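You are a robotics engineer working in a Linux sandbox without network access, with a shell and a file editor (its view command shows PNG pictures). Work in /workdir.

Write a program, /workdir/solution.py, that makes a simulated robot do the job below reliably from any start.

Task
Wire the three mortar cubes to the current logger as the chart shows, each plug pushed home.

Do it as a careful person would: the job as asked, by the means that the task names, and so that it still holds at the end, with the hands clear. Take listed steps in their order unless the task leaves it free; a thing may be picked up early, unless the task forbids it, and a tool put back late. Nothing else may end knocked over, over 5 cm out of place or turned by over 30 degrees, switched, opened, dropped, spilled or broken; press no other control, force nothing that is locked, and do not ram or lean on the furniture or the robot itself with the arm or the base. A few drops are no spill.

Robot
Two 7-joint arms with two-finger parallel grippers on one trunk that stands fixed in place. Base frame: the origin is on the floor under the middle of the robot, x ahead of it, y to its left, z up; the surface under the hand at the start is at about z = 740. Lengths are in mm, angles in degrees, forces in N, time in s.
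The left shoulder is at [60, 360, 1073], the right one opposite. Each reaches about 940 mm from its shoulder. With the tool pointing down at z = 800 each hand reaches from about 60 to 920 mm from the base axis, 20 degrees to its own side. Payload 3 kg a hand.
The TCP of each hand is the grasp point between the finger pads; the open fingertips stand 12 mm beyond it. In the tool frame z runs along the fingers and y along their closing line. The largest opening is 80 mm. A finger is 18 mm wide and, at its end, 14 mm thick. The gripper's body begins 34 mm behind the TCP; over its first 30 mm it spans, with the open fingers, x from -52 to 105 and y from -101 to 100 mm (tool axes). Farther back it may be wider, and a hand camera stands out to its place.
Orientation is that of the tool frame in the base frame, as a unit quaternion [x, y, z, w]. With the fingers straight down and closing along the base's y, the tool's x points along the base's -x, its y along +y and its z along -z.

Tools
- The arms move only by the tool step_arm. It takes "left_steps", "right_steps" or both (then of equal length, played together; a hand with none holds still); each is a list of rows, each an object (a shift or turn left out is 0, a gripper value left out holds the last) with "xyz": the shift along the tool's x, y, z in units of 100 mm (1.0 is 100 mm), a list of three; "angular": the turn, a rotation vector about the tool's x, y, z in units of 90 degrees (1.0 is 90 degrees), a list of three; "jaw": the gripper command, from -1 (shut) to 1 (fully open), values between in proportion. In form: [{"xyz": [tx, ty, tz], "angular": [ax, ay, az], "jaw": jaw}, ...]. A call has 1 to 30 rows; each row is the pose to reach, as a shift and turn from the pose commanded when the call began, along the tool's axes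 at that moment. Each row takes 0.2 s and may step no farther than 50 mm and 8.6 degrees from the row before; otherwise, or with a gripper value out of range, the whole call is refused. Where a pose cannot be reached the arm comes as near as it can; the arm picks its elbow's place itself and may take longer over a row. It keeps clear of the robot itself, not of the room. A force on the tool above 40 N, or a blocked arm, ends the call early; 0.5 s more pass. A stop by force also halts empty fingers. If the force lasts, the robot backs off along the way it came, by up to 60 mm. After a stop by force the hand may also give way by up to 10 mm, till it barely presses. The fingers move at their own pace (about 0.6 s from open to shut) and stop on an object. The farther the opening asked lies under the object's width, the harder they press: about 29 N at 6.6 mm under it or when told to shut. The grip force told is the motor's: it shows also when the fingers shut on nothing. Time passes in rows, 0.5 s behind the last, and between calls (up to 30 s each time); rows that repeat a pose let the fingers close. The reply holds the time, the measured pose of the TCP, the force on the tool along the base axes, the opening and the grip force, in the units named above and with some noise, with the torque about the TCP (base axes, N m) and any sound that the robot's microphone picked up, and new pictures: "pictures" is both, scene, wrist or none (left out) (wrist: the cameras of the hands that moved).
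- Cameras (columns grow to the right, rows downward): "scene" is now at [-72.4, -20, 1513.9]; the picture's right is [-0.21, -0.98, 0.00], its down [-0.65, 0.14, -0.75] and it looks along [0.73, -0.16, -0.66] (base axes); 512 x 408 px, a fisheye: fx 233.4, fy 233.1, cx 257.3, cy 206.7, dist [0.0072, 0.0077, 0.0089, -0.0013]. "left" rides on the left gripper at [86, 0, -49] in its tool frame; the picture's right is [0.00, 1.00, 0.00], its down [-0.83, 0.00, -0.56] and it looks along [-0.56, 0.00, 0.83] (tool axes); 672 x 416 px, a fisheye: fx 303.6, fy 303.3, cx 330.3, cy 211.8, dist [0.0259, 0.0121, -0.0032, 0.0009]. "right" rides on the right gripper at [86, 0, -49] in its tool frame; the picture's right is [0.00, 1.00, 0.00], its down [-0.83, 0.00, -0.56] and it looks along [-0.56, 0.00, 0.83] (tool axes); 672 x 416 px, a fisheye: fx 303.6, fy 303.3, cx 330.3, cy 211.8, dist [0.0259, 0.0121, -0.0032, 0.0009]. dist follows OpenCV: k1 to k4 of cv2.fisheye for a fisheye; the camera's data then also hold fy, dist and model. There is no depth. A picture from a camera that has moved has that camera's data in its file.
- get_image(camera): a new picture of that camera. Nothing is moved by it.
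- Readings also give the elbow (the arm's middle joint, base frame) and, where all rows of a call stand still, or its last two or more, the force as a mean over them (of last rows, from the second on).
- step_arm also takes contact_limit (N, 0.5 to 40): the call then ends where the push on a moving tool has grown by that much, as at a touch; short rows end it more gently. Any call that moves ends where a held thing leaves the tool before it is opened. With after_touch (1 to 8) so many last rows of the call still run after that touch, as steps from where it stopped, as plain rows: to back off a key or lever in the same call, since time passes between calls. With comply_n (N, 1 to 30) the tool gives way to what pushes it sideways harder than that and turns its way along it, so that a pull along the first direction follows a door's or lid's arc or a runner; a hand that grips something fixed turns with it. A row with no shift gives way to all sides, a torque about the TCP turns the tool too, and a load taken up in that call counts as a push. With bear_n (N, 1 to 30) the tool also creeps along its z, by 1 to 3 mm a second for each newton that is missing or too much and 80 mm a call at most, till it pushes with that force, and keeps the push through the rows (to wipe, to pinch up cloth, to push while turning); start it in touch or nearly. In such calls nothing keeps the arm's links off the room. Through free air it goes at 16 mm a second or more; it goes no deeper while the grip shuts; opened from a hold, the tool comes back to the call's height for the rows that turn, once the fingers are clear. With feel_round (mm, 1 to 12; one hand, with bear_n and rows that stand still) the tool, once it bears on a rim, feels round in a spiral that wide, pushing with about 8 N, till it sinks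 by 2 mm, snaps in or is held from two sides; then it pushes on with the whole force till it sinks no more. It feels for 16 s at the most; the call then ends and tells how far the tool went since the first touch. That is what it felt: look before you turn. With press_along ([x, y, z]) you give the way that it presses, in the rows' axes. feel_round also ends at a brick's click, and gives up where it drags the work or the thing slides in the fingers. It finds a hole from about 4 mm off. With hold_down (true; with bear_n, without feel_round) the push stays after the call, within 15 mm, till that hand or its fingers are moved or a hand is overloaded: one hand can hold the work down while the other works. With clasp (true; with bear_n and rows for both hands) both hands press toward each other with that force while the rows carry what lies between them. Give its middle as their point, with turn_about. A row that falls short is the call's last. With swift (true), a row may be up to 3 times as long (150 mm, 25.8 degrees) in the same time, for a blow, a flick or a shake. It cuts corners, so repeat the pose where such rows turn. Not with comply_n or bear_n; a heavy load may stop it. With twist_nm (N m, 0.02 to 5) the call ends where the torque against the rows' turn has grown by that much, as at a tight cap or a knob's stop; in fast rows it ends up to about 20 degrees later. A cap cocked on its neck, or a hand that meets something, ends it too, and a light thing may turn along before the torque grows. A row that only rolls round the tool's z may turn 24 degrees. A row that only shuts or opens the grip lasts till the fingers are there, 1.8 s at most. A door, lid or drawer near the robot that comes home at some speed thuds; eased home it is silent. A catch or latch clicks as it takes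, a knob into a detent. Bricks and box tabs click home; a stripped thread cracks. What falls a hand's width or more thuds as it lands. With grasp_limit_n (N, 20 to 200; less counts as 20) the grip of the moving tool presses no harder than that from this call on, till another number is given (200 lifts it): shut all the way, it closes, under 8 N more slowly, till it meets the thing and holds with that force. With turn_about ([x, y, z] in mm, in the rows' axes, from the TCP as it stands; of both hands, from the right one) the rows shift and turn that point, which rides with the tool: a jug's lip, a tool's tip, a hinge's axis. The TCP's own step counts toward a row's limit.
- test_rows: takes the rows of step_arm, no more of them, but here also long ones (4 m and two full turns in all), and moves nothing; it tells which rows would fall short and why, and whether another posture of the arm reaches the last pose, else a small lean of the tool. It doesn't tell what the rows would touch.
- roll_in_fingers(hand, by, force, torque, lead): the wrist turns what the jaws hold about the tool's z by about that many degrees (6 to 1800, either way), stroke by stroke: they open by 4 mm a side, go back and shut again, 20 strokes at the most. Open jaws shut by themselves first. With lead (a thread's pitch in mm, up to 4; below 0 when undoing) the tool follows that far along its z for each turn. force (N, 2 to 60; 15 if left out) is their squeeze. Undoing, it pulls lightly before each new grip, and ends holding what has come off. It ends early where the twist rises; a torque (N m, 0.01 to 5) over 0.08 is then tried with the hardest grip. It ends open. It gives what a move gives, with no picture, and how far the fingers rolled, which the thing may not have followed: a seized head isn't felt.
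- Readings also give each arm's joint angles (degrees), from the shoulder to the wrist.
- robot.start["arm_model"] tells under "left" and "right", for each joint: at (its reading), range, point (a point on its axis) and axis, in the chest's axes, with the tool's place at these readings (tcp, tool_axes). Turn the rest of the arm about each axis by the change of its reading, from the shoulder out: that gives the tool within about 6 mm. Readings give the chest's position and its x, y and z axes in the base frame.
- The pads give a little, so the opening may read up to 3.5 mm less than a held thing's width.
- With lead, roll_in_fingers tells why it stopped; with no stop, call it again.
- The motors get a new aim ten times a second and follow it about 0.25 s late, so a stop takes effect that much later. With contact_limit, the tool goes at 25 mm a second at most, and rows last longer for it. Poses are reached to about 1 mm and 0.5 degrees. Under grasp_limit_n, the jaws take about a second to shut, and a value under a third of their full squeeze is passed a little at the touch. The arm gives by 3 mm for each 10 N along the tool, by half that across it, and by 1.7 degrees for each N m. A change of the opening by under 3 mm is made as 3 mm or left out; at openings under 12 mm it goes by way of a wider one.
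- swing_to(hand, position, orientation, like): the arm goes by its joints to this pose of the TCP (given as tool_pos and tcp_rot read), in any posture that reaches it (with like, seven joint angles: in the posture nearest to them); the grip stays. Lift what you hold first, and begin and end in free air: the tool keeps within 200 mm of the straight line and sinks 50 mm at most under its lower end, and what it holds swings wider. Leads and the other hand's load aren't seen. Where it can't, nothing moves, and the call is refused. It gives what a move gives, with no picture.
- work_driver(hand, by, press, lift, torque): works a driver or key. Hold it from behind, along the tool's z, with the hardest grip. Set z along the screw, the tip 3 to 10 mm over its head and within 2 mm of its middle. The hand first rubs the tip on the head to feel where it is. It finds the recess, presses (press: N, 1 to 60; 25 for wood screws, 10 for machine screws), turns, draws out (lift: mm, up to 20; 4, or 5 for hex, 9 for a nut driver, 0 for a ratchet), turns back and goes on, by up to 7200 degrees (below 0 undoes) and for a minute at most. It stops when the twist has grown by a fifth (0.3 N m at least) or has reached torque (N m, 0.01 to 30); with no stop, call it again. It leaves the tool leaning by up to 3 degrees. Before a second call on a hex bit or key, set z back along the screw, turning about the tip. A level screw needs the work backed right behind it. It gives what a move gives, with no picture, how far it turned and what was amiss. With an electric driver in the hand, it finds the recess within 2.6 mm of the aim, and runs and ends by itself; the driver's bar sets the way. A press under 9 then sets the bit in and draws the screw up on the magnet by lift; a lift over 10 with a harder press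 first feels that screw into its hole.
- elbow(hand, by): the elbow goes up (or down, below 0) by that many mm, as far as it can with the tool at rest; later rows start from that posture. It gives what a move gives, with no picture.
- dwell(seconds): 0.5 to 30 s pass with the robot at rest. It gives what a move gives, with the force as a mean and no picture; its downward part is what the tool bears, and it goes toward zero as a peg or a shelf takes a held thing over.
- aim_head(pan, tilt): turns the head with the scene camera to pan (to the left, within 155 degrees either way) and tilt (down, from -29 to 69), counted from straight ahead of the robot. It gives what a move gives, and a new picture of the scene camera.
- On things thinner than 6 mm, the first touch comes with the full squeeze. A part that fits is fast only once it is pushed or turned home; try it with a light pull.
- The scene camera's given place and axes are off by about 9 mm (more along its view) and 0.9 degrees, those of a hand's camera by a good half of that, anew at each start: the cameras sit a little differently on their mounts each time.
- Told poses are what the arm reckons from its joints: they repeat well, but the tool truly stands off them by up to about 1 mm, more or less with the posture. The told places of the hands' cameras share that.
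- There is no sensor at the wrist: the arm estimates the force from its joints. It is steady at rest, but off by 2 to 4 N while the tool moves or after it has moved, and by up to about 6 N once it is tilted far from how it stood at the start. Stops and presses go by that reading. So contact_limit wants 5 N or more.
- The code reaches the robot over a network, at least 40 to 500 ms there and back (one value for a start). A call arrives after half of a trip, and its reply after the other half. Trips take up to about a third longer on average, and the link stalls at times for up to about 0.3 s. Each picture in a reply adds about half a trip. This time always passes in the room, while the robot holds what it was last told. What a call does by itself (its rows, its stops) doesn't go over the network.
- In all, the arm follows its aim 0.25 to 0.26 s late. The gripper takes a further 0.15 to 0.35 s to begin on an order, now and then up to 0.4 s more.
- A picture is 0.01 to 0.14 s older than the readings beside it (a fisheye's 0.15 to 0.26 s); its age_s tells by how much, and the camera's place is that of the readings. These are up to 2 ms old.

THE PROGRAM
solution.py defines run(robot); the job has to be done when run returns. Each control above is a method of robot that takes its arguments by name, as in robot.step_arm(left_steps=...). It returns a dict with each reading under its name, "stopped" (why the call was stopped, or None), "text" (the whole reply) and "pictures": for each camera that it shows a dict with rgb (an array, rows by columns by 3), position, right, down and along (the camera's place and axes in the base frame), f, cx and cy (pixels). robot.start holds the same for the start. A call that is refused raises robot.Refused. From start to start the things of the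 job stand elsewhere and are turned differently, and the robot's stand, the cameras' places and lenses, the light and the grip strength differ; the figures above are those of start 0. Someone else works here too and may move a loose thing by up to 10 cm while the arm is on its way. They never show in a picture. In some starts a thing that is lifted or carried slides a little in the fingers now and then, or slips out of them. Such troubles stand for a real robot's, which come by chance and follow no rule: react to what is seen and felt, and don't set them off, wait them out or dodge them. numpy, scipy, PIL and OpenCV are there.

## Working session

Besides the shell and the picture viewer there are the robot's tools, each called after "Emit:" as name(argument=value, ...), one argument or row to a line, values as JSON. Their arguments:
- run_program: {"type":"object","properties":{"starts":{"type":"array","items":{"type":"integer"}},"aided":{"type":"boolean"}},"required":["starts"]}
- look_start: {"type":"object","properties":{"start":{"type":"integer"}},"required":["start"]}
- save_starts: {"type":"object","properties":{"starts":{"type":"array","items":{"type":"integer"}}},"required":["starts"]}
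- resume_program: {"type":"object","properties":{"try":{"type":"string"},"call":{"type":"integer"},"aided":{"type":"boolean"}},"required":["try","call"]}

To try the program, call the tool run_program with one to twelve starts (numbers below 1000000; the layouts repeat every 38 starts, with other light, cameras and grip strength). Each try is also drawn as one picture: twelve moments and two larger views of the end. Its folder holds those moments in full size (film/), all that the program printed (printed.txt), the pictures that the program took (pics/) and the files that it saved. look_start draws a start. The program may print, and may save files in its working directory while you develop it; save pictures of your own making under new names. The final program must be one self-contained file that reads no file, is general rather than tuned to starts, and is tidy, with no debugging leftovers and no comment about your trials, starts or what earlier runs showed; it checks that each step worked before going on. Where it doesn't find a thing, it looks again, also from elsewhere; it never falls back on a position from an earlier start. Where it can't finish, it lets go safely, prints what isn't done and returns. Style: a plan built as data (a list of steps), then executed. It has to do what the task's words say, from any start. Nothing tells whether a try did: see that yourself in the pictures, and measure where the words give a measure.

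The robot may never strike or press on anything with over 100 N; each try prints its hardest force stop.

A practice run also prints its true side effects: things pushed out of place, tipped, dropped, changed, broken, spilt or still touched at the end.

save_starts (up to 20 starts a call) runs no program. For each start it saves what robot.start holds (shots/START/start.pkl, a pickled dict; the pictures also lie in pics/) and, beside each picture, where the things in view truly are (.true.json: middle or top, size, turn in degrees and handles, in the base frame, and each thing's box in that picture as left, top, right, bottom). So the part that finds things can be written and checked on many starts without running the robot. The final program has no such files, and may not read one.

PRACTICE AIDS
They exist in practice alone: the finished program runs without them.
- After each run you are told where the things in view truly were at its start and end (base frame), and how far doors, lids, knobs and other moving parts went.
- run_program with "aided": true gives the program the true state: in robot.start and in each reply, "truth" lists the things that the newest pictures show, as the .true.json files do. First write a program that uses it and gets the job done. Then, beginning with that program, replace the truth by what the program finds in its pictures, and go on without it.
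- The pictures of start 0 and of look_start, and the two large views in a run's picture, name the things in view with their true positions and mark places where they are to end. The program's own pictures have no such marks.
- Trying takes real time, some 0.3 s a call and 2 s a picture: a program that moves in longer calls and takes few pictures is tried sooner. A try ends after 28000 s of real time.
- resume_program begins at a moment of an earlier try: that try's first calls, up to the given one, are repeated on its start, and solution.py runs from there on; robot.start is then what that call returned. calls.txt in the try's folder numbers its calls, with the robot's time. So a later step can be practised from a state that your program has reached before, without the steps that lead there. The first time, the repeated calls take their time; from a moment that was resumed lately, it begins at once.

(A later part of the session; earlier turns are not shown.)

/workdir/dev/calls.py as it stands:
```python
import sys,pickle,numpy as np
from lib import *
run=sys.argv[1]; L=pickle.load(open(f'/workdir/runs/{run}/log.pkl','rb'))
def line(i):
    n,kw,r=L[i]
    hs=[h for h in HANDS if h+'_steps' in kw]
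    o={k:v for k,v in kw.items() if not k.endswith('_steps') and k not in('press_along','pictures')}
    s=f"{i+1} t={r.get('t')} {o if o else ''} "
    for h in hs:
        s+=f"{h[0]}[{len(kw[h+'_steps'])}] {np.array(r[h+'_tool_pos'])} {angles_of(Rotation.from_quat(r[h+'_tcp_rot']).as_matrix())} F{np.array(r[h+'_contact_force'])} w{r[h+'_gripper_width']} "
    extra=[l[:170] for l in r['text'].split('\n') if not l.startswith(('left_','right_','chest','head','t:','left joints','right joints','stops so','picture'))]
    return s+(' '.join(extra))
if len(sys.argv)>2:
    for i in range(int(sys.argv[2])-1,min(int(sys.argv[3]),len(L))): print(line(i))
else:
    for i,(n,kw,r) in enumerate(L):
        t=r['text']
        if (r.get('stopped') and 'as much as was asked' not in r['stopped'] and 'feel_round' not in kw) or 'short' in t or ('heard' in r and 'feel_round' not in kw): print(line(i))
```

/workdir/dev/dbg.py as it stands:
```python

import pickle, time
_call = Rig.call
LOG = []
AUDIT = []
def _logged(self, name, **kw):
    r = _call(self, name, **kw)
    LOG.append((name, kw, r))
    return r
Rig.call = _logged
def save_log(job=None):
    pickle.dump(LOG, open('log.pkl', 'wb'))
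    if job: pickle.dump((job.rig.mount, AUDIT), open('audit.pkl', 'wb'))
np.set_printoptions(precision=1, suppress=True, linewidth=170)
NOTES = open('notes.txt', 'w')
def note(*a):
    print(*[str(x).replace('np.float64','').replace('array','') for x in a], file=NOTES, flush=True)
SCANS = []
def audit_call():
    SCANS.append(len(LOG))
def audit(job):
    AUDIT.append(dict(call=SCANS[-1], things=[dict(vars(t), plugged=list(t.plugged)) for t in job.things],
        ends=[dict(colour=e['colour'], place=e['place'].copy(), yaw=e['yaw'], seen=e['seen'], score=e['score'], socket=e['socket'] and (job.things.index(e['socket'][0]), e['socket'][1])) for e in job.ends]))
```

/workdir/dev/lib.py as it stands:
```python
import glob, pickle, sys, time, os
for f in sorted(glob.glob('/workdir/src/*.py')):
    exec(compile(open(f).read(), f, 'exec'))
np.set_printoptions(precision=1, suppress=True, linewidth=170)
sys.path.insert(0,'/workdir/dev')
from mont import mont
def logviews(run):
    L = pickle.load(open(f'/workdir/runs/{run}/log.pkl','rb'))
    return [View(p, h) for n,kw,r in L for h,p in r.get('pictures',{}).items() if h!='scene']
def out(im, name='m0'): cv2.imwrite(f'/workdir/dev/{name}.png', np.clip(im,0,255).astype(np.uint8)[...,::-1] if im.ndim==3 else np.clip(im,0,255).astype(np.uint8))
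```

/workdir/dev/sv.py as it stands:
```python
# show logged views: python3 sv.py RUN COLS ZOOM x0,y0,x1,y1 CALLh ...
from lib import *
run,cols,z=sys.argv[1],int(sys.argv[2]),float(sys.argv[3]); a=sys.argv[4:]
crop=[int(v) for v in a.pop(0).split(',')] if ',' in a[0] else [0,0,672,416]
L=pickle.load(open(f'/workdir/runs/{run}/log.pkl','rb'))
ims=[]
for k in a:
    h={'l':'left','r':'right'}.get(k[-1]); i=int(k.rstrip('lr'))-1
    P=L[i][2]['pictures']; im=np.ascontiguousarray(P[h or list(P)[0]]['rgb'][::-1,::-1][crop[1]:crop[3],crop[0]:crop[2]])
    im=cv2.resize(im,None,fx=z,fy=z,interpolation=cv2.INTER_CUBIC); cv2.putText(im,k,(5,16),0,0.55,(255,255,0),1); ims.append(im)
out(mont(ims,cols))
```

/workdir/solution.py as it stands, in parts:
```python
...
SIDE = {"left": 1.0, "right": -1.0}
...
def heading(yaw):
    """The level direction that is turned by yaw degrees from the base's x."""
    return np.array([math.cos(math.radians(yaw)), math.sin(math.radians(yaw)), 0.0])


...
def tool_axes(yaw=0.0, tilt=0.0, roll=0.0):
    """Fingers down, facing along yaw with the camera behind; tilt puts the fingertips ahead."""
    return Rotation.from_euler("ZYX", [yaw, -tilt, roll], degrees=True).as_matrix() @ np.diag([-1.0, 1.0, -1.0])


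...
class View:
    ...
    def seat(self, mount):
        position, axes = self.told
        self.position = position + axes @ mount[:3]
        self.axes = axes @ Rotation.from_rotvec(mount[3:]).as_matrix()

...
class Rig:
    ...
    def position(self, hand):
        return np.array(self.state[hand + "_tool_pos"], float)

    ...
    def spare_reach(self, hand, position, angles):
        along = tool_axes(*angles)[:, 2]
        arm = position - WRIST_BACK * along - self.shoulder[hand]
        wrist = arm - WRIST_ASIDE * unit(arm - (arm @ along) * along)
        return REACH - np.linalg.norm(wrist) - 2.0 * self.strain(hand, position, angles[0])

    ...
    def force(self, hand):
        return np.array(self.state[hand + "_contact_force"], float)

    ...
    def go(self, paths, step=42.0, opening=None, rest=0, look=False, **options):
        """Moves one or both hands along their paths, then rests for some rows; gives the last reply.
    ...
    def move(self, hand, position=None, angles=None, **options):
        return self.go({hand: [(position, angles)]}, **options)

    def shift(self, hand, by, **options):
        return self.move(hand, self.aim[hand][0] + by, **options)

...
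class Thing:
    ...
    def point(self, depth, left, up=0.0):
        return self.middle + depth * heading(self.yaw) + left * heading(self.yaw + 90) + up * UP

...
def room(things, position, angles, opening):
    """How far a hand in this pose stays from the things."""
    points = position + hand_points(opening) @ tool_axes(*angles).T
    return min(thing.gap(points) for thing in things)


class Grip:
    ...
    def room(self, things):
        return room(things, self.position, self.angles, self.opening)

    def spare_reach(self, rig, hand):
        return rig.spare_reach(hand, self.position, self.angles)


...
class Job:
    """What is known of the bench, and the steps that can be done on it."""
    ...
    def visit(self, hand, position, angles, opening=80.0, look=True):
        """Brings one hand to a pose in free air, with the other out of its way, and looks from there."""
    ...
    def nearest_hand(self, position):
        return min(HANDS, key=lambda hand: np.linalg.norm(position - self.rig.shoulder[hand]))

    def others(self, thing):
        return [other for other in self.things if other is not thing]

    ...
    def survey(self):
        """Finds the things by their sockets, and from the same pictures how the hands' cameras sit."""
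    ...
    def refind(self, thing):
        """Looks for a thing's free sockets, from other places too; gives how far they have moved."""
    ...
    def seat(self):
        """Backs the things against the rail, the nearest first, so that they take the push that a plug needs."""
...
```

```bash
cd /workdir/dev; python3 calls.py 010_start0 244 255 | cut -c1-200; python3 sv.py 010_start0 2 1.0 256l 256r 259r 260r 266r 278r
```

```text
244 t=607.4  r[13] [ 455.7 -178.7  811.9] [68.1  3.9  0. ] F[ 0.2 -1.6  1.6] w15.6 
245 t=608.8  r[3] [ 455.6 -178.6  769.3] [68.1  3.9 -0.2] F[ 0.4 -1.4  1.3] w15.6 
246 t=611.6 {'contact_limit': 5.0} r[11] [ 455.8 -178.4  753.4] [68.1  3.9 -0.2] F[ 0.1 -1.5  2.1] w15.6 stopped in row 11 (right hand): the force on the tool changed by as much as was asked; the comm
247 t=613.7  r[5] [ 455.8 -178.3  753.4] [68.1  3.9 -0.2] F[-0.2 -1.4  2. ] w2.7 
248 t=615.9  r[7] [ 433.5 -233.6  759.1] [68.1  3.9 -0.2] F[ 0.9 -0.2  0.1] w2.7 
249 t=618.2  r[7] [ 400.7 -171.4  815.5] [68.1  3.9 -0.2] F[ 6.3 -3.8 -0.7] w2.7 
250 t=619.5  r[3] [ 400.3 -171.6  774.8] [68.1  3.9 -0.2] F[ 4.2 -3.3  1.3] w2.7 
251 t=622.4 {'contact_limit': 5.0} r[11] [ 400.9 -170.6  753.6] [68.2  4.  -0.2] F[ 6.3 -3.1  2.7] w2.7 
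252 t=623.2  r[1] [ 400.4 -171.1  754.5] [68.2  4.  -0.2] F[ 6.3 -3.   1.7] w2.7 
253 t=625.9  r[4] [ 404.6 -170.7  756.8] [68.2  4.1 -0.3] F[ 6.6 -2.7  1. ] w20.7 
254 t=627.4  r[4] [ 402.1 -170.6  804.2] [67.7  4.1 -0. ] F[ 7.  -0.1 -1.6] w20.7 
255 t=628.7  r[3] [ 402.5 -170.3  903.8] [67.6  4.2 -0.2] F[13.1  1.6 -6.1] w19.9 
```

View /workdir/dev/m0.png

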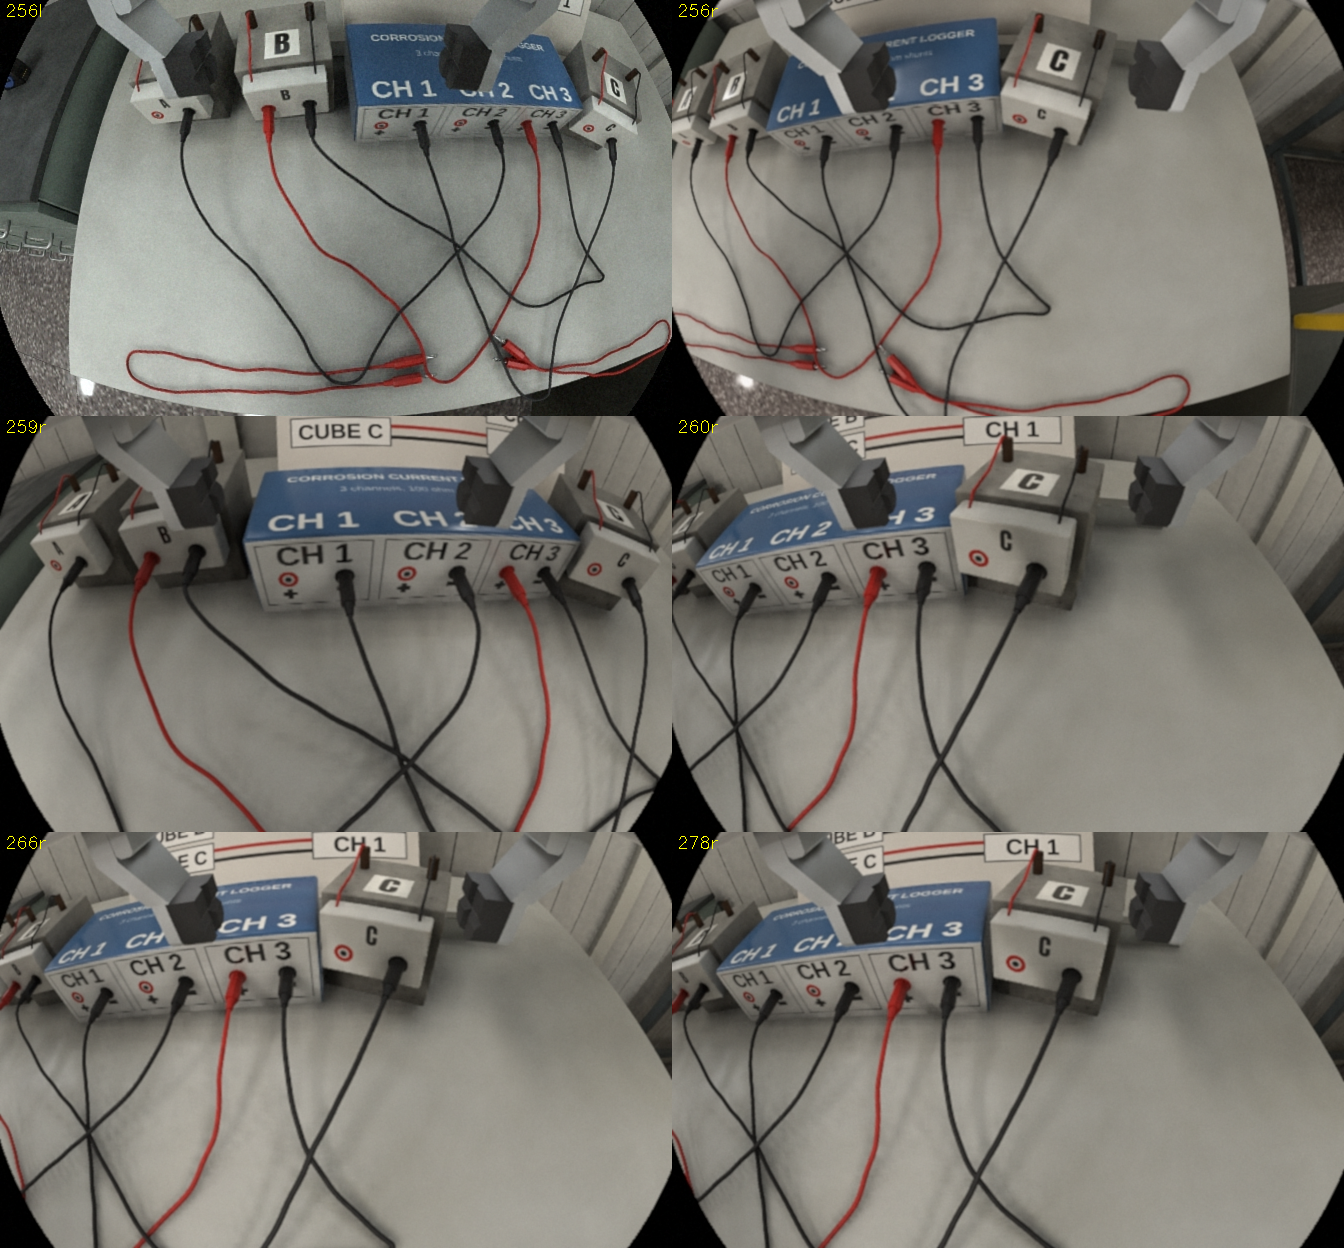

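```bash
cd /workdir/runs; for r in 005_start0 006_start17 006_start5 007_start0 007_start19 007_start31 007_start4 007_start26; do echo == $r; wc -l $r/printed.txt; grep -n -i -e 'snap' -e 'gave up' -e 'drag' -e 'limit at' $r/printed.txt | cut -c1-260 | head -8; done; tail -50 007_start0/solution.py | cut -c1-170
```

```text
== 005_start0
0 005_start0/printed.txt
== 006_start17
0 006_start17/printed.txt
== 006_start5
0 006_start5/printed.txt
== 007_start0
0 007_start0/printed.txt
== 007_start19
0 007_start19/printed.txt
== 007_start31
0 007_start31/printed.txt
== 007_start4
0 007_start4/printed.txt
== 007_start26
0 007_start26/printed.txt
    def st(tag, h):
        r = rig.state
        note(tag, 't', r['t'], rig.position(h), angles_of(rig.axes(h)), 'F', rig.force(h), 'w', rig.width(h), [l[:200] for l in r['text'].split('\n') if not l.startswith(
    if s in (31,4,26):
        for i in range(6): rig.call('dwell',seconds=30)
        return
    if s==19:
        h='right'; m=np.array([691.7,-242,800.]); yaw=-30.7
        for k in range(3):
            n=heading(yaw); p=m-n*22+UP*5
            rig.go({h:[(p-30*n+100*UP,(yaw,20,0)),(p,None)]},opening=0,look=True); st('at',h)
            rig.press(h,n,20,15); st('pressed',h)
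            rig.move(h,rest=1); st('rest',h)
            rig.shift(h,-n*20,step=10); st('back',h)
            v=rig.look({h:(m+[-90,0,70],(0,0,0))},opening=80)[0]
            R=[r for r in find_rings(v)]
            Q=[v.meet(r['pixel'],UP*800,UP) for r in R]; Q=sorted([q for q in Q if abs(q[1]-m[1])<60],key=lambda q:-q[1]); note(Q)
            m=(Q[0]+Q[1])/2; yaw=yaw_of(Q[0]-Q[1])-90; note(m,yaw)
        # drag back
        p=m+heading(yaw)*65+UP*62
        rig.go({h:[(p+UP*60-[40,0,0],(0,10,0)),(p+UP*40,None),(p,None)]},opening=0,look=True); st('over',h)
        rig.press(h,-UP,22,8); st('down',h)
        rig.shift(h,np.array([-25.,0,0]),step=3,bear_n=22,press_along=(-UP@rig.aim[h][1]).tolist()); st('dragged',h)
        rig.shift(h,UP*40,step=10)
        v=rig.look({h:(m+[-110,0,70],(0,0,0))},opening=80)[0]
        note([v.meet(r['pixel'],UP*800,UP) for r in find_rings(v)])
        save_log(); return
    h='right'
    m=np.array([690.5,-78,785.]); n=heading(1)
    rig.go({'left':[((450,380,1000),(0,0,0))],h:[(m-50*n+100*UP,(0,20,0)),(m-22*n,None)]},opening=0); st('at',h)
    rig.press(h,n,25,15); st('pressed',h)
    rig.shift(h,-n*20,step=10); st('back',h)
    for yaw,tilt,d in ((0,0,70),(0,10,60),(0,20,55),(-90,10,125),(90,10,125)):
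        p=np.array([709.-d,-85,762])
        rig.go({h:[(rig.position(h)+UP*110-n*20,None),(p+UP*110,(yaw,tilt,0)),(p,None)]},step=30)
        rig.shift(h,n*55,step=2,contact_limit=6); st(f'touch {yaw} {tilt}',h)
        rig.shift(h,-n*15,step=8)
    rig.go({h:[(rig.position(h)+UP*110,None),((450,-130,850),(0,32,0)),((450,-130,795),None)]},step=30)
    rig.shift(h,-UP*45,step=2,contact_limit=6); st('camera low',h)
    rig.go({h:[(rig.position(h)+UP*100,None),((450,-380,1000),(0,0,0))]},step=30)
    h='left'
    # rake the plug at (648,1) by its tail
    p=np.array([648+8+22,40,756.])
    rig.go({h:[((600,40,900),(0,0,0))]},opening=0,look=True)
    rig.go({h:[(p+UP*100,(0,15,0)),(p+UP*5,None)]},step=30)
    rig.shift(h,-UP*12,step=2,contact_limit=5); st('table',h)
    rig.shift(h,UP*1.2,rest=1); st('up',h)
    rig.shift(h,-n*45,step=8,look=True); st('raked',h)
    rig.go({h:[(rig.position(h)+UP*60,None),((600,40,900),(0,0,0))]},look=True)
    save_log()
```

```bash
cd /workdir/runs; for r in 005_start0 006_start17 006_start5 007_start0 007_start19; do echo == $r; ls $r | tr '\n' ' '; echo; cut -c1-330 $r/notes.txt 2>/dev/null | head -22; done
```

```text
== 005_start0
calls.txt film film.png log.pkl notes.txt pics printed.txt solution.py 
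above t 3.2 [459.5  20.9 824.6] [-83.9   9.9  -0. ] F [-0.8  1.1  1.7] w 29.6 0.1 None ["right joints allow a turn about the tool's z of: [170.0, -250.0]"]
low t 5.1 [459.4  20.5 762.2] [-83.8   9.9  -0. ] F [-1.   0.   1.8] w 29.6 0.0 None []
touch t 7.2 [460.3  20.1 754. ] [-84.2   9.9  -0. ] F [-1.3  0.7  2.8] w 29.6 0.0 stopped in row 7 (left hand): the force on the tool changed by as much as was asked; the commanded pose now lies on the row's line, as far along as the tool got ["stopped in row 7 (left hand): the force on the tool changed by as much as was asked; 
grasp pose t 8.3 [459.3  20.4 754. ] [-84.2   9.9  -0. ] F [-0.9  0.7  1.5] w 29.6 0.2 None []
closed t 10.8 [459.5  21.  754.3] [-84.   10.3  -0.1] F [-0.7  0.6  1.7] w 10.1 29.3 None []
tip in tool [-34.9   0.1  15.3] [-1.  -0.   0.2]
lifted t 12.4 [459.8  20.2 824.4] [-83.9  10.3  -0.1] F [ 0.3  0.3 -1.1] w 10.1 28.9 None []
front t 15.8 [601.6 178.5 809.9] [-3.5 10.2  0.1] F [-0.8 -0.7 -0.5] w 10.1 28.9 None ["right joints allow a turn about the tool's z of: [190.0, -220.0]"]
near t 17.6 [657.5 174.8 808.4] [-3.6 10.2  0.1] F [0.  0.  0.5] w 10.1 28.7 None ["right joints allow a turn about the tool's z of: [190.0, -220.0]"]
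near t 19.1 [657.4 174.7 808.4] [-3.1  9.6  0.1] F [-1.1 -0.5  0.1] w 10.1 29.3 None []
dep -2 -1.9 t 20.4 [659.6 175.5 809.3] [-3.1 10.2  0. ] F [-1.1  0.2 -0.9] w 10.1 28.8 None []
dep 0 -0.1 t 21.6 [661.4 175.5 809.2] [-3.4 10.1 -0.4] F [-0.8  2.1  0.4] w 10.1 29.0 None []
dep 2 2.6 t 22.9 [664.1 175.4 808.8] [-3.  10.   0.3] F [ 0.3  4.5 -0.2] w 10.1 29.2 None []
dep 4 3.3 t 24.2 [664.8 175.2 808.8] [-3.2  9.9 -0.1] F [-1.2  6.9  0.6] w 10.1 28.7 None []
dep 6 5.2 t 25.4 [666.7 175.2 808.8] [-3.2  9.8 -0.1] F [-4.5  7.1  2.5] w 10.1 29.0 None []
dep 8 7.9 t 26.7 [669.4 175.1 808.7] [-3.2 10.2  0.1] F [-3.2  6.6  1.4] w 10.1 29.6 None []
dep 10 10.1 t 28.0 [671.6 174.6 808.4] [-3.1 10.2  0. ] F [-5.7  8.2  1.4] w 10.1 28.7 None []
dep 12 11.2 t 29.3 [672.7 174.2 809. ] [-3.6  9.6  0.3] F [-8.5  8.6  1.8] w 10.1 29.5 None []
dep 14 12.9 t 30.6 [674.3 173.  808.8] [-3.7  9.8 -0.1] F [-9.5  5.7  1.4] w 10.1 28.9 None []
dep 16 16.6 t 31.8 [678.  172.7 808.7] [-3.3 10.3  0.1] F [-10.8   4.4   0.9] w 10.1 29.1 None []
dep 18 18.4 t 33.1 [679.8 173.  809.1] [-3.2 10.1 -0.1] F [-10.5   1.3   2.3] w 10.1 29.0 None []
dep 20 19.9 t 34.4 [681.4 173.9 809.3] [-3.2 10.3  0.1] F [-8.7  1.3  3.2] w 10.1 28.6 None []
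== 006_start17
calls.txt film film.png log.pkl notes.txt pics printed.txt solution.py 
A -19:2 -15:0 -12:7 -9:18 -8:7 
B -20:0 -15:2 -12:9 -11:22 -11:3 
L -21:1 -14:1 -12:7 -8:14 -0:14 5:14 9:14 14:17 15:4 
C -20:1 -14:1 -12:6 -4:5 -0:7 5:8 10:8 15:7 20:6 23:10 25:27 
== 006_start5
calls.txt film film.png log.pkl notes.txt pics printed.txt solution.py 
A -20:0 -15:1 -12:6 -5:7 -1:8 7:5 9:5 15:7 20:8 25:7 29:7 36:8 40:7 45:8 47:15 48:34 
B -19:2 -16:2 -11:7 -10:21 -10:2 
L -20:1 -15:1 -12:6 -9:12 -0:14 4:16 10:17 10:29 
C -20:0 -16:-0 -12:7 -5:6 -0:6 5:7 10:8 16:7 18:9 20:25 
== 007_start0
calls.txt film film.png log.pkl notes.txt pics printed.txt solution.py 
at t 3.0 [668.  -78.3 785. ] [ 0.1 19.9 -0. ] F [-0.3 -1.9  0.2] w 0.0 []
pressed t 4.7 [679.8 -76.7 785.2] [ 0.5 19.2 -0.1] F [-5.6 -2.4 -0.7] w 10.1 ['stops so far: 1, the hardest at 40 N', 'stopped in row 6 (right hand): the force on the tool passed its limit at 40 N (the readings are from after the stop); the commanded pose is now the measured one']
back t 6.0 [659.7 -78.  785.8] [ 0.4 19.6 -0.1] F [ 0.  -2.2 -0.9] w 0.0 ['stops so far: 1, the hardest at 40 N']
touch 0 0 t 10.2 [640.6 -85.1 762.7] [0.2 0.3 0.2] F [-1.7 -2.1  0.7] w 0.0 ['stops so far: 1, the hardest at 40 N', "stopped in row 3 (right hand): the force on the tool changed by as much as was asked; the commanded pose now lies on the row's line, as far along as the tool got"]
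touch 0 10 t 15.1 [650.6 -83.6 766.6] [-0.  11.4  0.1] F [-1.3 -1.3 -0.5] w 0.0 ['stops so far: 1, the hardest at 40 N', "stopped in row 2 (right hand): the force on the tool changed by as much as was asked; the commanded pose now lies on the row's line, as far along as the tool got"]
touch 0 20 t 21.1 [665.1 -86.1 762.7] [ 0.  20.2  0. ] F [-2.  -2.3  0.9] w 0.0 ['stops so far: 1, the hardest at 40 N', "stopped in row 8 (right hand): the force on the tool changed by as much as was asked; the commanded pose now lies on the row's line, as far along as the tool got"]
touch -90 10 t 29.5 [591.  -84.7 762.1] [-89.9  10.   -0.3] F [-0.2 -2.1 -0.3] w 0.0 ['stops so far: 1, the hardest at 40 N', "stopped in row 6 (right hand): the force on the tool changed by as much as was asked; the commanded pose now lies on the row's line, as far along as the tool got"]
touch 90 10 t 40.5 [592.5 -84.4 761.7] [89.8  9.7 -0.4] F [-2.1 -2.2  0.2] w 0.0 ['stops so far: 1, the hardest at 40 N', "stopped in row 7 (right hand): the force on the tool changed by as much as was asked; the commanded pose now lies on the row's line, as far along as the tool got"]
camera low t 51.4 [ 450.6 -130.8  755.6] [-0.1 31.7  0.5] F [-2.3 -2.7  1.5] w 0.0 ['stops so far: 1, the hardest at 40 N', "stopped in row 22 (right hand): the force on the tool changed by as much as was asked; the commanded pose now lies on the row's line, as far along as the tool got"]
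table t 61.7 [677.9  40.2 769.1] [ 0.3 15.1 -0.1] F [-1.1 -0.4  1.1] w 0.0 ['stops so far: 2, the hardest at 105 N', "stopped in row 3 (left hand): the force on the tool changed by as much as was asked; the commanded pose now lies on the row's line, as far along as the tool got"]
up t 62.8 [678.4  40.  770.1] [ 0.1 15.1 -0.3] F [-0.8 -0.2  0.1] w 0.0 ['stops so far: 2, the hardest at 105 N']
raked t 64.9 [633.7  38.7 770.1] [ 0.1 15.1 -0.3] F [1.5 0.3 1.6] w 0.0 ['stops so far: 2, the hardest at 105 N']
== 007_start19
calls.txt film film.png log.pkl notes.txt pics printed.txt solution.py 
at t 2.4 [ 673.1 -231.   804.8] [-30.8  19.8  -0. ] F [ 1.   1.  -0.5] w 0.0 []
pressed t 6.3 [ 697.  -242.7  804.9] [-29.8  19.4  -0.2] F [-18.9  11.1   3.2] w 0.0 []
rest t 7.3 [ 697.  -242.7  804.9] [-29.8  19.4  -0.2] F [-18.7  11.    3.3] w 0.0 []
back t 8.3 [ 686.6 -239.   804.7] [-30.9  19.8  -0. ] F [ 1.3  0.9 -1.6] w 0.0 []
[array([ 713.1, -237.3,  800. ]), array([ 693.1, -276.4,  800. ])]
[ 703.1 -256.9  800. ] -27.124447226585417
at t 12.8 [ 683.6 -247.3  804.9] [-27.2  20.2   0.1] F [ 1.1 -0.4 -0.8] w 0.0 []
pressed t 16.4 [ 696.  -252.6  802.6] [-26.5  19.4  -0.2] F [-18.2   7.9   0.2] w 0.0 []
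rest t 17.5 [ 696.  -252.6  802.6] [-26.5  19.4  -0.2] F [-18.2   7.8   0.1] w 0.0 []
back t 18.5 [ 685.3 -248.1  805.2] [-27.1  20.2   0.2] F [ 1.1  1.4 -0.4] w 0.0 []
[array([ 711.5, -245.4,  800. ]), array([ 693.2, -285.3,  800. ])]
[ 702.4 -265.3  800. ] -24.6843763549156
at t 22.9 [ 682.2 -256.6  803.9] [-24.7  19.8  -0.1] F [ 0.8  1.5 -0.8] w 0.0 []
pressed t 24.3 [ 692.4 -260.4  803.9] [-24.7  19.8  -0.1] F [ 0.1  1.4 -0.2] w 9.9 ['stops so far: 1, the hardest at 40 N', 'stopped in row 4 (right hand): the force on the tool passed its limit at 40 N (the readings are from after the stop); the commanded pose is now the measured one']
rest t 25.3 [ 692.5 -260.3  804.2] [-24.7  19.8  -0.1] F [-0.2  1.3 -0.2] w 0.0 ['stops so far: 1, the hardest at 40 N']
back t 26.3 [ 674.1 -252.1  804.4] [-24.9  19.8   0. ] F [ 3.1  0.8 -0.8] w 0.0 ['stops so far: 1, the hardest at 40 N']
[array([ 712. , -245.5,  800. ]), array([ 693.4, -285.4,  800. ])]
[ 702.7 -265.4  800. ] -24.94102628282036
over t 30.4 [ 762.1 -293.   861.5] [-0.1  9.8 -0.1] F [-0.2 -1.  -0.6] w 0.0 ['stops so far: 1, the hardest at 40 N']
down t 32.6 [ 762.2 -293.7  854.3] [-0.1 10.1  0. ] F [-4.9 -1.5 22.2] w 0.0 ['stops so far: 1, the hardest at 40 N']
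dragged t 35.1 [ 743.9 -293.2  854.4] [-0.1 11.1  0. ] F [14.9 -0.6 21. ] w 0.0 ['stops so far: 1, the hardest at 40 N']
[array([ 661.7, -116. ,  800. ]), array([ 688.5, -285.6,  800. ]), array([ 659.4, -154.3,  800. ]), array([ 706.3, -245.4,  800. ])]
```

```bash
cd /workdir; cat > dev/x1.py <<'E'

import re
def run(robot):
    job = Job(robot); rig = job.rig
    try:
        job.survey(); job.seat()
        styles = {False: dict(base=(0,16,0,0,25,0), straddle=(0,16,25,0,25,80), corner=(0,24,0,30,25,0), wide=(0,22,0,0,25,40), top=(0,33,0,0,25,0), steep=(0,16,0,0,50,0)),
                  True: dict(base=(0,16,0,0,25,0), high=(0,35,0,0,25,0), corner=(0,24,0,30,25,0), side=(0,24,0,90,0,0), low=(0,-18,0,0,25,0), steep=(0,16,0,0,50,0))}
        for rnd in range(2):
          for thing in (job.logger, job.cubes[2], job.cubes[0]):
            hand = job.nearest_hand(thing.middle)
            for name, (left, up, depth, dyaw, tilt, opening) in styles[thing.is_logger].items():
              try:
                if name in ('base','straddle','side'): job.refind(thing)
                yaw = thing.yaw; ahead = heading(yaw)
                dyaw = dyaw * (-SIDE[hand] if name!='side' else -SIDE[hand])
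                angles = (yaw+dyaw, tilt, 0)
                corners = np.array([(x, s*(opening/2+14), 12) for x in (-9,9) for s in (-1,1)]) @ tool_axes(*angles).T
                lead = corners[corners@ahead > (corners@ahead).max()-1].mean(0)
                at = thing.point(depth, left, up) - lead
                start = at - (depth+14)*ahead
                if rig.spare_reach(hand, at, angles) < 0 or room(job.others(thing), at, angles, opening) < 0:
                    note('skip', thing.is_logger, name); continue
                job.visit(hand, start + (-10,0,50), angles, opening=float(opening), look=False)
                rig.move(hand, start, step=20)
                for k in range(3):
                    rig.move(hand, at - 7*ahead + (0,0,k-1.0), step=8)
                    r1 = rig.shift(hand, 22*ahead, step=1.7, contact_limit=24)
                    p1 = (rig.position(hand)-at) @ tool_axes(yaw) * (-1,1,-1); f1 = rig.force(hand)
                    s1 = re.findall(r'limit at (\d+)', str(r1['stopped'])); s2 = None; p2=None
                    if not s1:
                        here = rig.aim[hand][0]; side = heading(yaw+90)*(1.0 if name=='straddle' else 2.5)
                        r2 = rig.go({hand: [(here+side,None),(here-side,None),(here,None)]}, step=1.0, bear_n=24, press_along=(ahead@rig.aim[hand][1]).tolist())
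                        s2 = re.findall(r'limit at (\d+)', str(r2['stopped'])); p2=(rig.position(hand)-at) @ tool_axes(yaw) * (-1,1,-1)
                    note('R', 'logger' if thing.is_logger else 'cube', name, s1, s2, p1, f1, p2, rig.force(hand))
                    rig.shift(hand, -12*ahead, step=6)
                rig.move(hand, start, step=10)
              except (Setback, robot.Refused) as e:
                note('setback', name, e)
    finally:
        save_log(job)
E
cat src/*.py dev/dbg.py dev/x1.py > solution.py; python3 -m py_compile solution.py
```

```text
(no output)
```

Emit:
run_program(
  starts=[0,1,5,10,3,6],
)

```text
start 0: the program ran to its end; ended at 636 s after 333 calls; force stops 16, the hardest at 114 N; side effects: none; picture: runs/011_start0/film.png
truly, at the start (base frame, mm): red lead middle [423.0, 198.0, 742.0]; red plug middle [421.0, 4.0, 746.0], turned 6.0 degrees; red plug middle [461.0, 8.0, 746.0], turned 6.0 degrees; black lead middle [524.0, 205.0, 742.0]; black plug middle [515.0, 12.0, 746.0], turned 3.0 degrees; black plug middle [555.0, 14.0, 746.0], turned 3.0 degrees; red lead middle [624.0, 194.0, 742.0]; red plug middle [610.0, 11.0, 746.0], turned -14.0 degrees; red plug middle [648.0, 1.0, 746.0], turned -14.0 degrees; black lead middle [537.0, -249.0, 742.0]; black plug middle [520.0, -56.0, 746.0], turned -1.0 degrees; black plug middle [560.0, -56.0, 746.0], turned 0.0 degrees; red lead middle [512.0, -339.0, 743.0]; red plug middle [509.0, -145.0, 746.0], turned -5.0 degrees; red plug middle [549.0, -149.0, 746.0], turned -5.0 degrees; black lead middle [598.0, -373.0, 742.0]
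truly, at the end (base frame, mm): red lead middle [423.0, 198.0, 742.0]; red plug middle [421.0, 4.0, 746.0], turned 6.0 degrees; red plug middle [461.0, 8.0, 746.0], turned 6.0 degrees; black lead middle [524.0, 205.0, 742.0]; black plug middle [515.0, 12.0, 746.0], turned 3.0 degrees; black plug middle [555.0, 14.0, 746.0], turned 3.0 degrees; red lead middle [624.0, 194.0, 742.0]; red plug middle [610.0, 11.0, 746.0], turned -14.0 degrees; red plug middle [648.0, 1.0, 746.0], turned -14.0 degrees; black lead middle [537.0, -249.0, 742.0]; black plug middle [520.0, -56.0, 746.0], turned -1.0 degrees; black plug middle [560.0, -56.0, 746.0], turned 0.0 degrees; red lead middle [512.0, -339.0, 743.0]; red plug middle [509.0, -145.0, 746.0], turned -5.0 degrees; red plug middle [549.0, -149.0, 746.0], turned -5.0 degrees; black lead middle [598.0, -373.0, 742.0]

start 1: the program ran to its end; ended at 632 s after 325 calls; force stops 14, the hardest at 52 N; side effects: none; picture: runs/011_start1/film.png
truly, at the start (base frame, mm): red lead middle [455.0, 171.0, 742.0]; red plug middle [413.0, -18.0, 746.0], turned -6.0 degrees; red plug middle [453.0, -23.0, 746.0], turned -6.0 degrees; black lead middle [630.0, 263.0, 743.0]; black plug middle [513.0, 108.0, 746.0], turned -16.0 degrees; black plug middle [550.0, 90.0, 746.0], turned -30.0 degrees; red lead middle [611.0, 199.0, 743.0]; red plug middle [621.0, 17.0, 746.0], turned 8.0 degrees; red plug middle [664.0, 3.0, 746.0], turned 10.0 degrees; black lead middle [420.0, -186.0, 741.0]; black plug middle [524.0, -23.0, 746.0], turned -38.0 degrees; black plug middle [556.0, -48.0, 746.0], turned -38.0 degrees; red lead middle [461.0, -433.0, 742.0]; red plug middle [518.0, -248.0, 746.0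], turned -23.0 degrees; red plug middle [555.0, -264.0, 746.0], turned -23.0 degrees; black lead middle [659.0, -327.0, 742.0]
truly, at the end (base frame, mm): red lead middle [455.0, 171.0, 742.0]; red plug middle [413.0, -18.0, 746.0], turned -6.0 degrees; red plug middle [453.0, -23.0, 746.0], turned -6.0 degrees; black lead middle [630.0, 263.0, 743.0]; black plug middle [513.0, 108.0, 746.0], turned -16.0 degrees; black plug middle [550.0, 90.0, 746.0], turned -30.0 degrees; red lead middle [611.0, 199.0, 743.0]; red plug middle [621.0, 17.0, 746.0], turned 8.0 degrees; red plug middle [664.0, 3.0, 746.0], turned 8.0 degrees; black lead middle [420.0, -186.0, 741.0]; black plug middle [524.0, -23.0, 746.0], turned -38.0 degrees; black plug middle [556.0, -48.0, 746.0], turned -38.0 degrees; red lead middle [461.0, -433.0, 742.0]; red plug middle [518.0, -248.0, 746.0], turned -23.0 degrees; red plug middle [555.0, -264.0, 746.0], turned -23.0 degrees; black lead middle [659.0, -327.0, 742.0]

start 5: the program ran to its end; ended at 626 s after 346 calls; force stops 15, the hardest at 61 N; side effects: none; picture: runs/011_start5/film.png
truly, at the start (base frame, mm): red lead middle [411.0, 235.0, 742.0]; red plug middle [401.0, 42.0, 746.0], turned 3.0 degrees; red plug middle [441.0, 44.0, 746.0], turned 3.0 degrees; black lead middle [580.0, 232.0, 742.0]; black plug middle [502.0, 55.0, 746.0], turned -17.0 degrees; black plug middle [540.0, 42.0, 746.0], turned -17.0 degrees; red lead middle [668.0, 284.0, 785.0]; red plug middle [597.0, 131.0, 746.0], turned -30.0 degrees; red plug middle [631.0, 110.0, 746.0], turned -26.0 degrees; black lead middle [425.0, -305.0, 742.0]; black plug middle [399.0, -113.0, 746.0], turned 2.0 degrees; black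 plug middle [439.0, -112.0, 746.0], turned 2.0 degrees; red lead middle [616.0, -316.0, 742.0]; red plug middle [510.0, -155.0, 746.0], turned 28.0 degrees; red plug middle [545.0, -136.0, 746.0], turned 28.0 degrees; black lead middle [640.0, -230.0, 743.0]
truly, at the end (base frame, mm): red lead middle [411.0, 235.0, 742.0]; red plug middle [401.0, 42.0, 746.0], turned 3.0 degrees; red plug middle [441.0, 44.0, 746.0], turned 3.0 degrees; black lead middle [580.0, 232.0, 742.0]; black plug middle [502.0, 55.0, 746.0], turned -17.0 degrees; black plug middle [540.0, 42.0, 746.0], turned -17.0 degrees; red lead middle [687.0, 288.0, 777.0]; red plug middle [596.0, 131.0, 746.0], turned 148.0 degrees; red plug middle [635.0, 116.0, 746.0], turned -29.0 degrees; black lead middle [425.0, -305.0, 742.0]; black plug middle [399.0, -113.0, 746.0], turned 2.0 degrees; black plug middle [439.0, -112.0, 746.0], turned 2.0 degrees; red lead middle [616.0, -316.0, 742.0]; red plug middle [510.0, -155.0, 746.0], turned 28.0 degrees; red plug middle [545.0, -136.0, 746.0], turned 28.0 degrees; black lead middle [640.0, -230.0, 743.0]

start 10: the program crashed; ended at 76 s after 24 calls; force stops 0; side effects: none; picture: runs/011_start10/film.png
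truly, at the start (base frame, mm): red lead middle [471.0, 226.0, 742.0]; red plug middle [394.0, 49.0, 746.0], turned -17.0 degrees; red plug middle [432.0, 37.0, 746.0], turned -13.0 degrees; black lead middle [385.0, 128.0, 743.0]; black plug middle [414.0, -57.0, 746.0], turned 13.0 degrees; black plug middle [453.0, -47.0, 746.0], turned 13.0 degrees; red lead middle [564.0, 152.0, 742.0]; red plug middle [509.0, -34.0, 746.0], turned -10.0 degrees; red plug middle [548.0, -41.0, 746.0], turned -10.0 degrees; black lead middle [441.0, -323.0, 742.0]; black plug middle [388.0, -137.0, 746.0], turned 10.0 degrees; black plug middle [427.0, -130.0, 746.0], turned 10.0 degrees; red lead middle [535.0, -433.0, 742.0]; red plug middle [476.0, -249.0, 746.0], turned 12.0 degrees; red plug middle [515.0, -241.0, 746.0], turned 17.0 degrees; black lead middle [565.0, -301.0, 744.0]
truly, at the end (base frame, mm): red lead middle [471.0, 226.0, 742.0]; red plug middle [394.0, 49.0, 746.0], turned -17.0 degrees; red plug middle [432.0, 37.0, 746.0], turned -13.0 degrees; black lead middle [385.0, 128.0, 743.0]; black plug middle [414.0, -57.0, 746.0], turned 13.0 degrees; black plug middle [453.0, -47.0, 746.0], turned 13.0 degrees; red lead middle [564.0, 152.0, 742.0]; red plug middle [509.0, -34.0, 746.0], turned -10.0 degrees; red plug middle [548.0, -41.0, 746.0], turned -10.0 degrees; black lead middle [441.0, -323.0, 742.0]; black plug middle [388.0, -137.0, 746.0], turned 10.0 degrees; black plug middle [427.0, -130.0, 746.0], turned 10.0 degrees; red lead middle [535.0, -433.0, 742.0]; red plug middle [476.0, -249.0, 746.0], turned 12.0 degrees; red plug middle [515.0, -241.0, 746.0], turned 17.0 degrees; black lead middle [565.0, -301.0, 744.0]
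Traceback (most recent call last):
  File "solution.py", line 1413, in run
    job.survey(); job.seat()
                  ~~~~~~~~^^
  File "solution.py", line 989, in seat
    stopped = self.push_back(thing)
  File "solution.py", line 964, in push_back
    self.visit(hand, start + (-15, 0, 60), angles, opening=0.0, look=False)
    ~~~~~~~~~~^^^^^^^^^^^^^^^^^^^^^^^^^^^^^^^^^^^^^^^^^^^^^^^^^^^^^^^^^^^^^
  File "solution.py", line 872, in visit
    rig.move(other, *self.parked(other))
    ~~~~~~~~^^^^^^^^^^^^^^^^^^^^^^^^^^^^
  File "solution.py", line 264, in move
    return self.go({hand: [(position, angles)]}, **options)
           ~~~~~~~^^^^^^^^^^^^^^^^^^^^^^^^^^^^^^^^^^^^^^^^^
  File "solution.py", line 247, in go
    raise Setback(reply["stopped"] or "a place was out of reach")
<run_path>.Setback: stopped in row 9 (right hand): the arm was blocked (forearm on something outside); the commanded pose is now the measured one

start 3: the program ran to its end; ended at 557 s after 266 calls; force stops 10, the hardest at 53 N; side effects: none; picture: runs/011_start3/film.png
truly, at the start (base frame, mm): red lead middle [548.0, 230.0, 743.0]; red plug middle [421.0, 84.0, 746.0], turned -29.0 degrees; red plug middle [454.0, 62.0, 746.0], turned -34.0 degrees; black lead middle [520.0, 300.0, 743.0]; black plug middle [516.0, 107.0, 746.0], turned -85.0 degrees; black plug middle [558.0, 111.0, 746.0], turned -10.0 degrees; red lead middle [657.0, 247.0, 742.0]; red plug middle [627.0, 57.0, 746.0], turned -3.0 degrees; red plug middle [666.0, 53.0, 746.0], turned -2.0 degrees; black lead middle [519.0, -239.0, 751.0]; black plug middle [437.0, -70.0, 746.0], turned -160.0 degrees; black plug middle [471.0, -51.0, 746.0], turned -168.0 degrees; red lead middle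 [525.0, -186.0, 742.0]; red plug middle [512.0, 8.0, 746.0], turned 3.0 degrees; red plug middle [553.0, 5.0, 746.0], turned -8.0 degrees; black lead middle [550.0, -289.0, 743.0]
truly, at the end (base frame, mm): red lead middle [548.0, 230.0, 743.0]; red plug middle [421.0, 84.0, 746.0], turned -29.0 degrees; red plug middle [454.0, 62.0, 746.0], turned -34.0 degrees; black lead middle [520.0, 300.0, 743.0]; black plug middle [516.0, 107.0, 746.0], turned -85.0 degrees; black plug middle [558.0, 111.0, 746.0], turned -10.0 degrees; red lead middle [657.0, 247.0, 742.0]; red plug middle [627.0, 57.0, 746.0], turned -3.0 degrees; red plug middle [666.0, 53.0, 746.0], turned -2.0 degrees; black lead middle [519.0, -239.0, 751.0]; black plug middle [437.0, -70.0, 746.0], turned -160.0 degrees; black plug middle [471.0, -51.0, 746.0], turned -168.0 degrees; red lead middle [525.0, -186.0, 742.0]; red plug middle [512.0, 8.0, 746.0], turned 3.0 degrees; red plug middle [553.0, 5.0, 746.0], turned -8.0 degrees; black lead middle [550.0, -289.0, 743.0]

start 6: the program crashed; ended at 61 s after 20 calls; force stops 1, the hardest at 111 N; side effects: lg cube c is still touched; picture: runs/011_start6/film.png
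truly, at the start (base frame, mm): red lead middle [363.0, 220.0, 742.0]; red plug middle [397.0, 29.0, 746.0], turned 16.0 degrees; red plug middle [435.0, 40.0, 746.0], turned 16.0 degrees; black lead middle [492.0, 134.0, 742.0]; black plug middle [468.0, -57.0, 746.0], turned -1.0 degrees; black plug middle [508.0, -58.0, 746.0], turned -1.0 degrees; red lead middle [587.0, 135.0, 742.0]; red plug middle [555.0, -35.0, 746.0], turned -31.0 degrees; red plug middle [588.0, -57.0, 746.0], turned -31.0 degrees; black lead middle [473.0, -375.0, 743.0]; black plug middle [389.0, -217.0, 746.0], turned 8.0 degrees; black plug middle [418.0, -180.0, 746.0], turned 18.0 degrees; red lead middle [483.0, -401.0, 743.0]; red plug middle [474.0, -212.0, 746.0], turned -3.0 degrees; red plug middle [511.0, -207.0, 746.0], turned 2.0 degrees; black lead middle [540.0, -310.0, 743.0]
truly, at the end (base frame, mm): red lead middle [363.0, 220.0, 742.0]; red plug middle [397.0, 29.0, 746.0], turned 16.0 degrees; red plug middle [435.0, 40.0, 746.0], turned 16.0 degrees; black lead middle [492.0, 134.0, 742.0]; black plug middle [468.0, -57.0, 746.0], turned -1.0 degrees; black plug middle [508.0, -58.0, 746.0], turned -1.0 degrees; red lead middle [587.0, 135.0, 742.0]; red plug middle [555.0, -35.0, 746.0], turned -31.0 degrees; red plug middle [588.0, -57.0, 746.0], turned -31.0 degrees; black lead middle [473.0, -375.0, 743.0]; red lead middle [483.0, -401.0, 743.0]; black lead middle [540.0, -310.0, 743.0]; black plug middle [503.0, -123.0, 746.0], turned 4.0 degrees; black plug middle [543.0, -120.0, 746.0], turned 3.0 degrees; wired mortar cube middle [720.0, -346.0, 801.0], turned -94.0 degrees; current logger middle [714.0, -67.0, 780.0], turned -90.0 degrees
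Traceback (most recent call last):
  File "solution.py", line 1413, in run
    job.survey(); job.seat()
                  ~~~~~~~~^^
  File "solution.py", line 989, in seat
    stopped = self.push_back(thing)
  File "solution.py", line 978, in push_back
    rig.shift(hand, -22 * heading(yaw), step=6)
    ~~~~~~~~~^^^^^^^^^^^^^^^^^^^^^^^^^^^^^^^^^^
  File "solution.py", line 267, in shift
    return self.move(hand, self.aim[hand][0] + by, **options)
           ~~~~~~~~~^^^^^^^^^^^^^^^^^^^^^^^^^^^^^^^^^^^^^^^^^
  File "solution.py", line 264, in move
    return self.go({hand: [(position, angles)]}, **options)
           ~~~~~~~^^^^^^^^^^^^^^^^^^^^^^^^^^^^^^^^^^^^^^^^^
  File "solution.py", line 247, in go
    raise Setback(reply["stopped"] or "a place was out of reach")
<run_path>.Setback: stopped in row 2 (right hand): the force on the tool passed its limit at 111 N (the readings are from after the stop); the commanded pose is now the measured one
```

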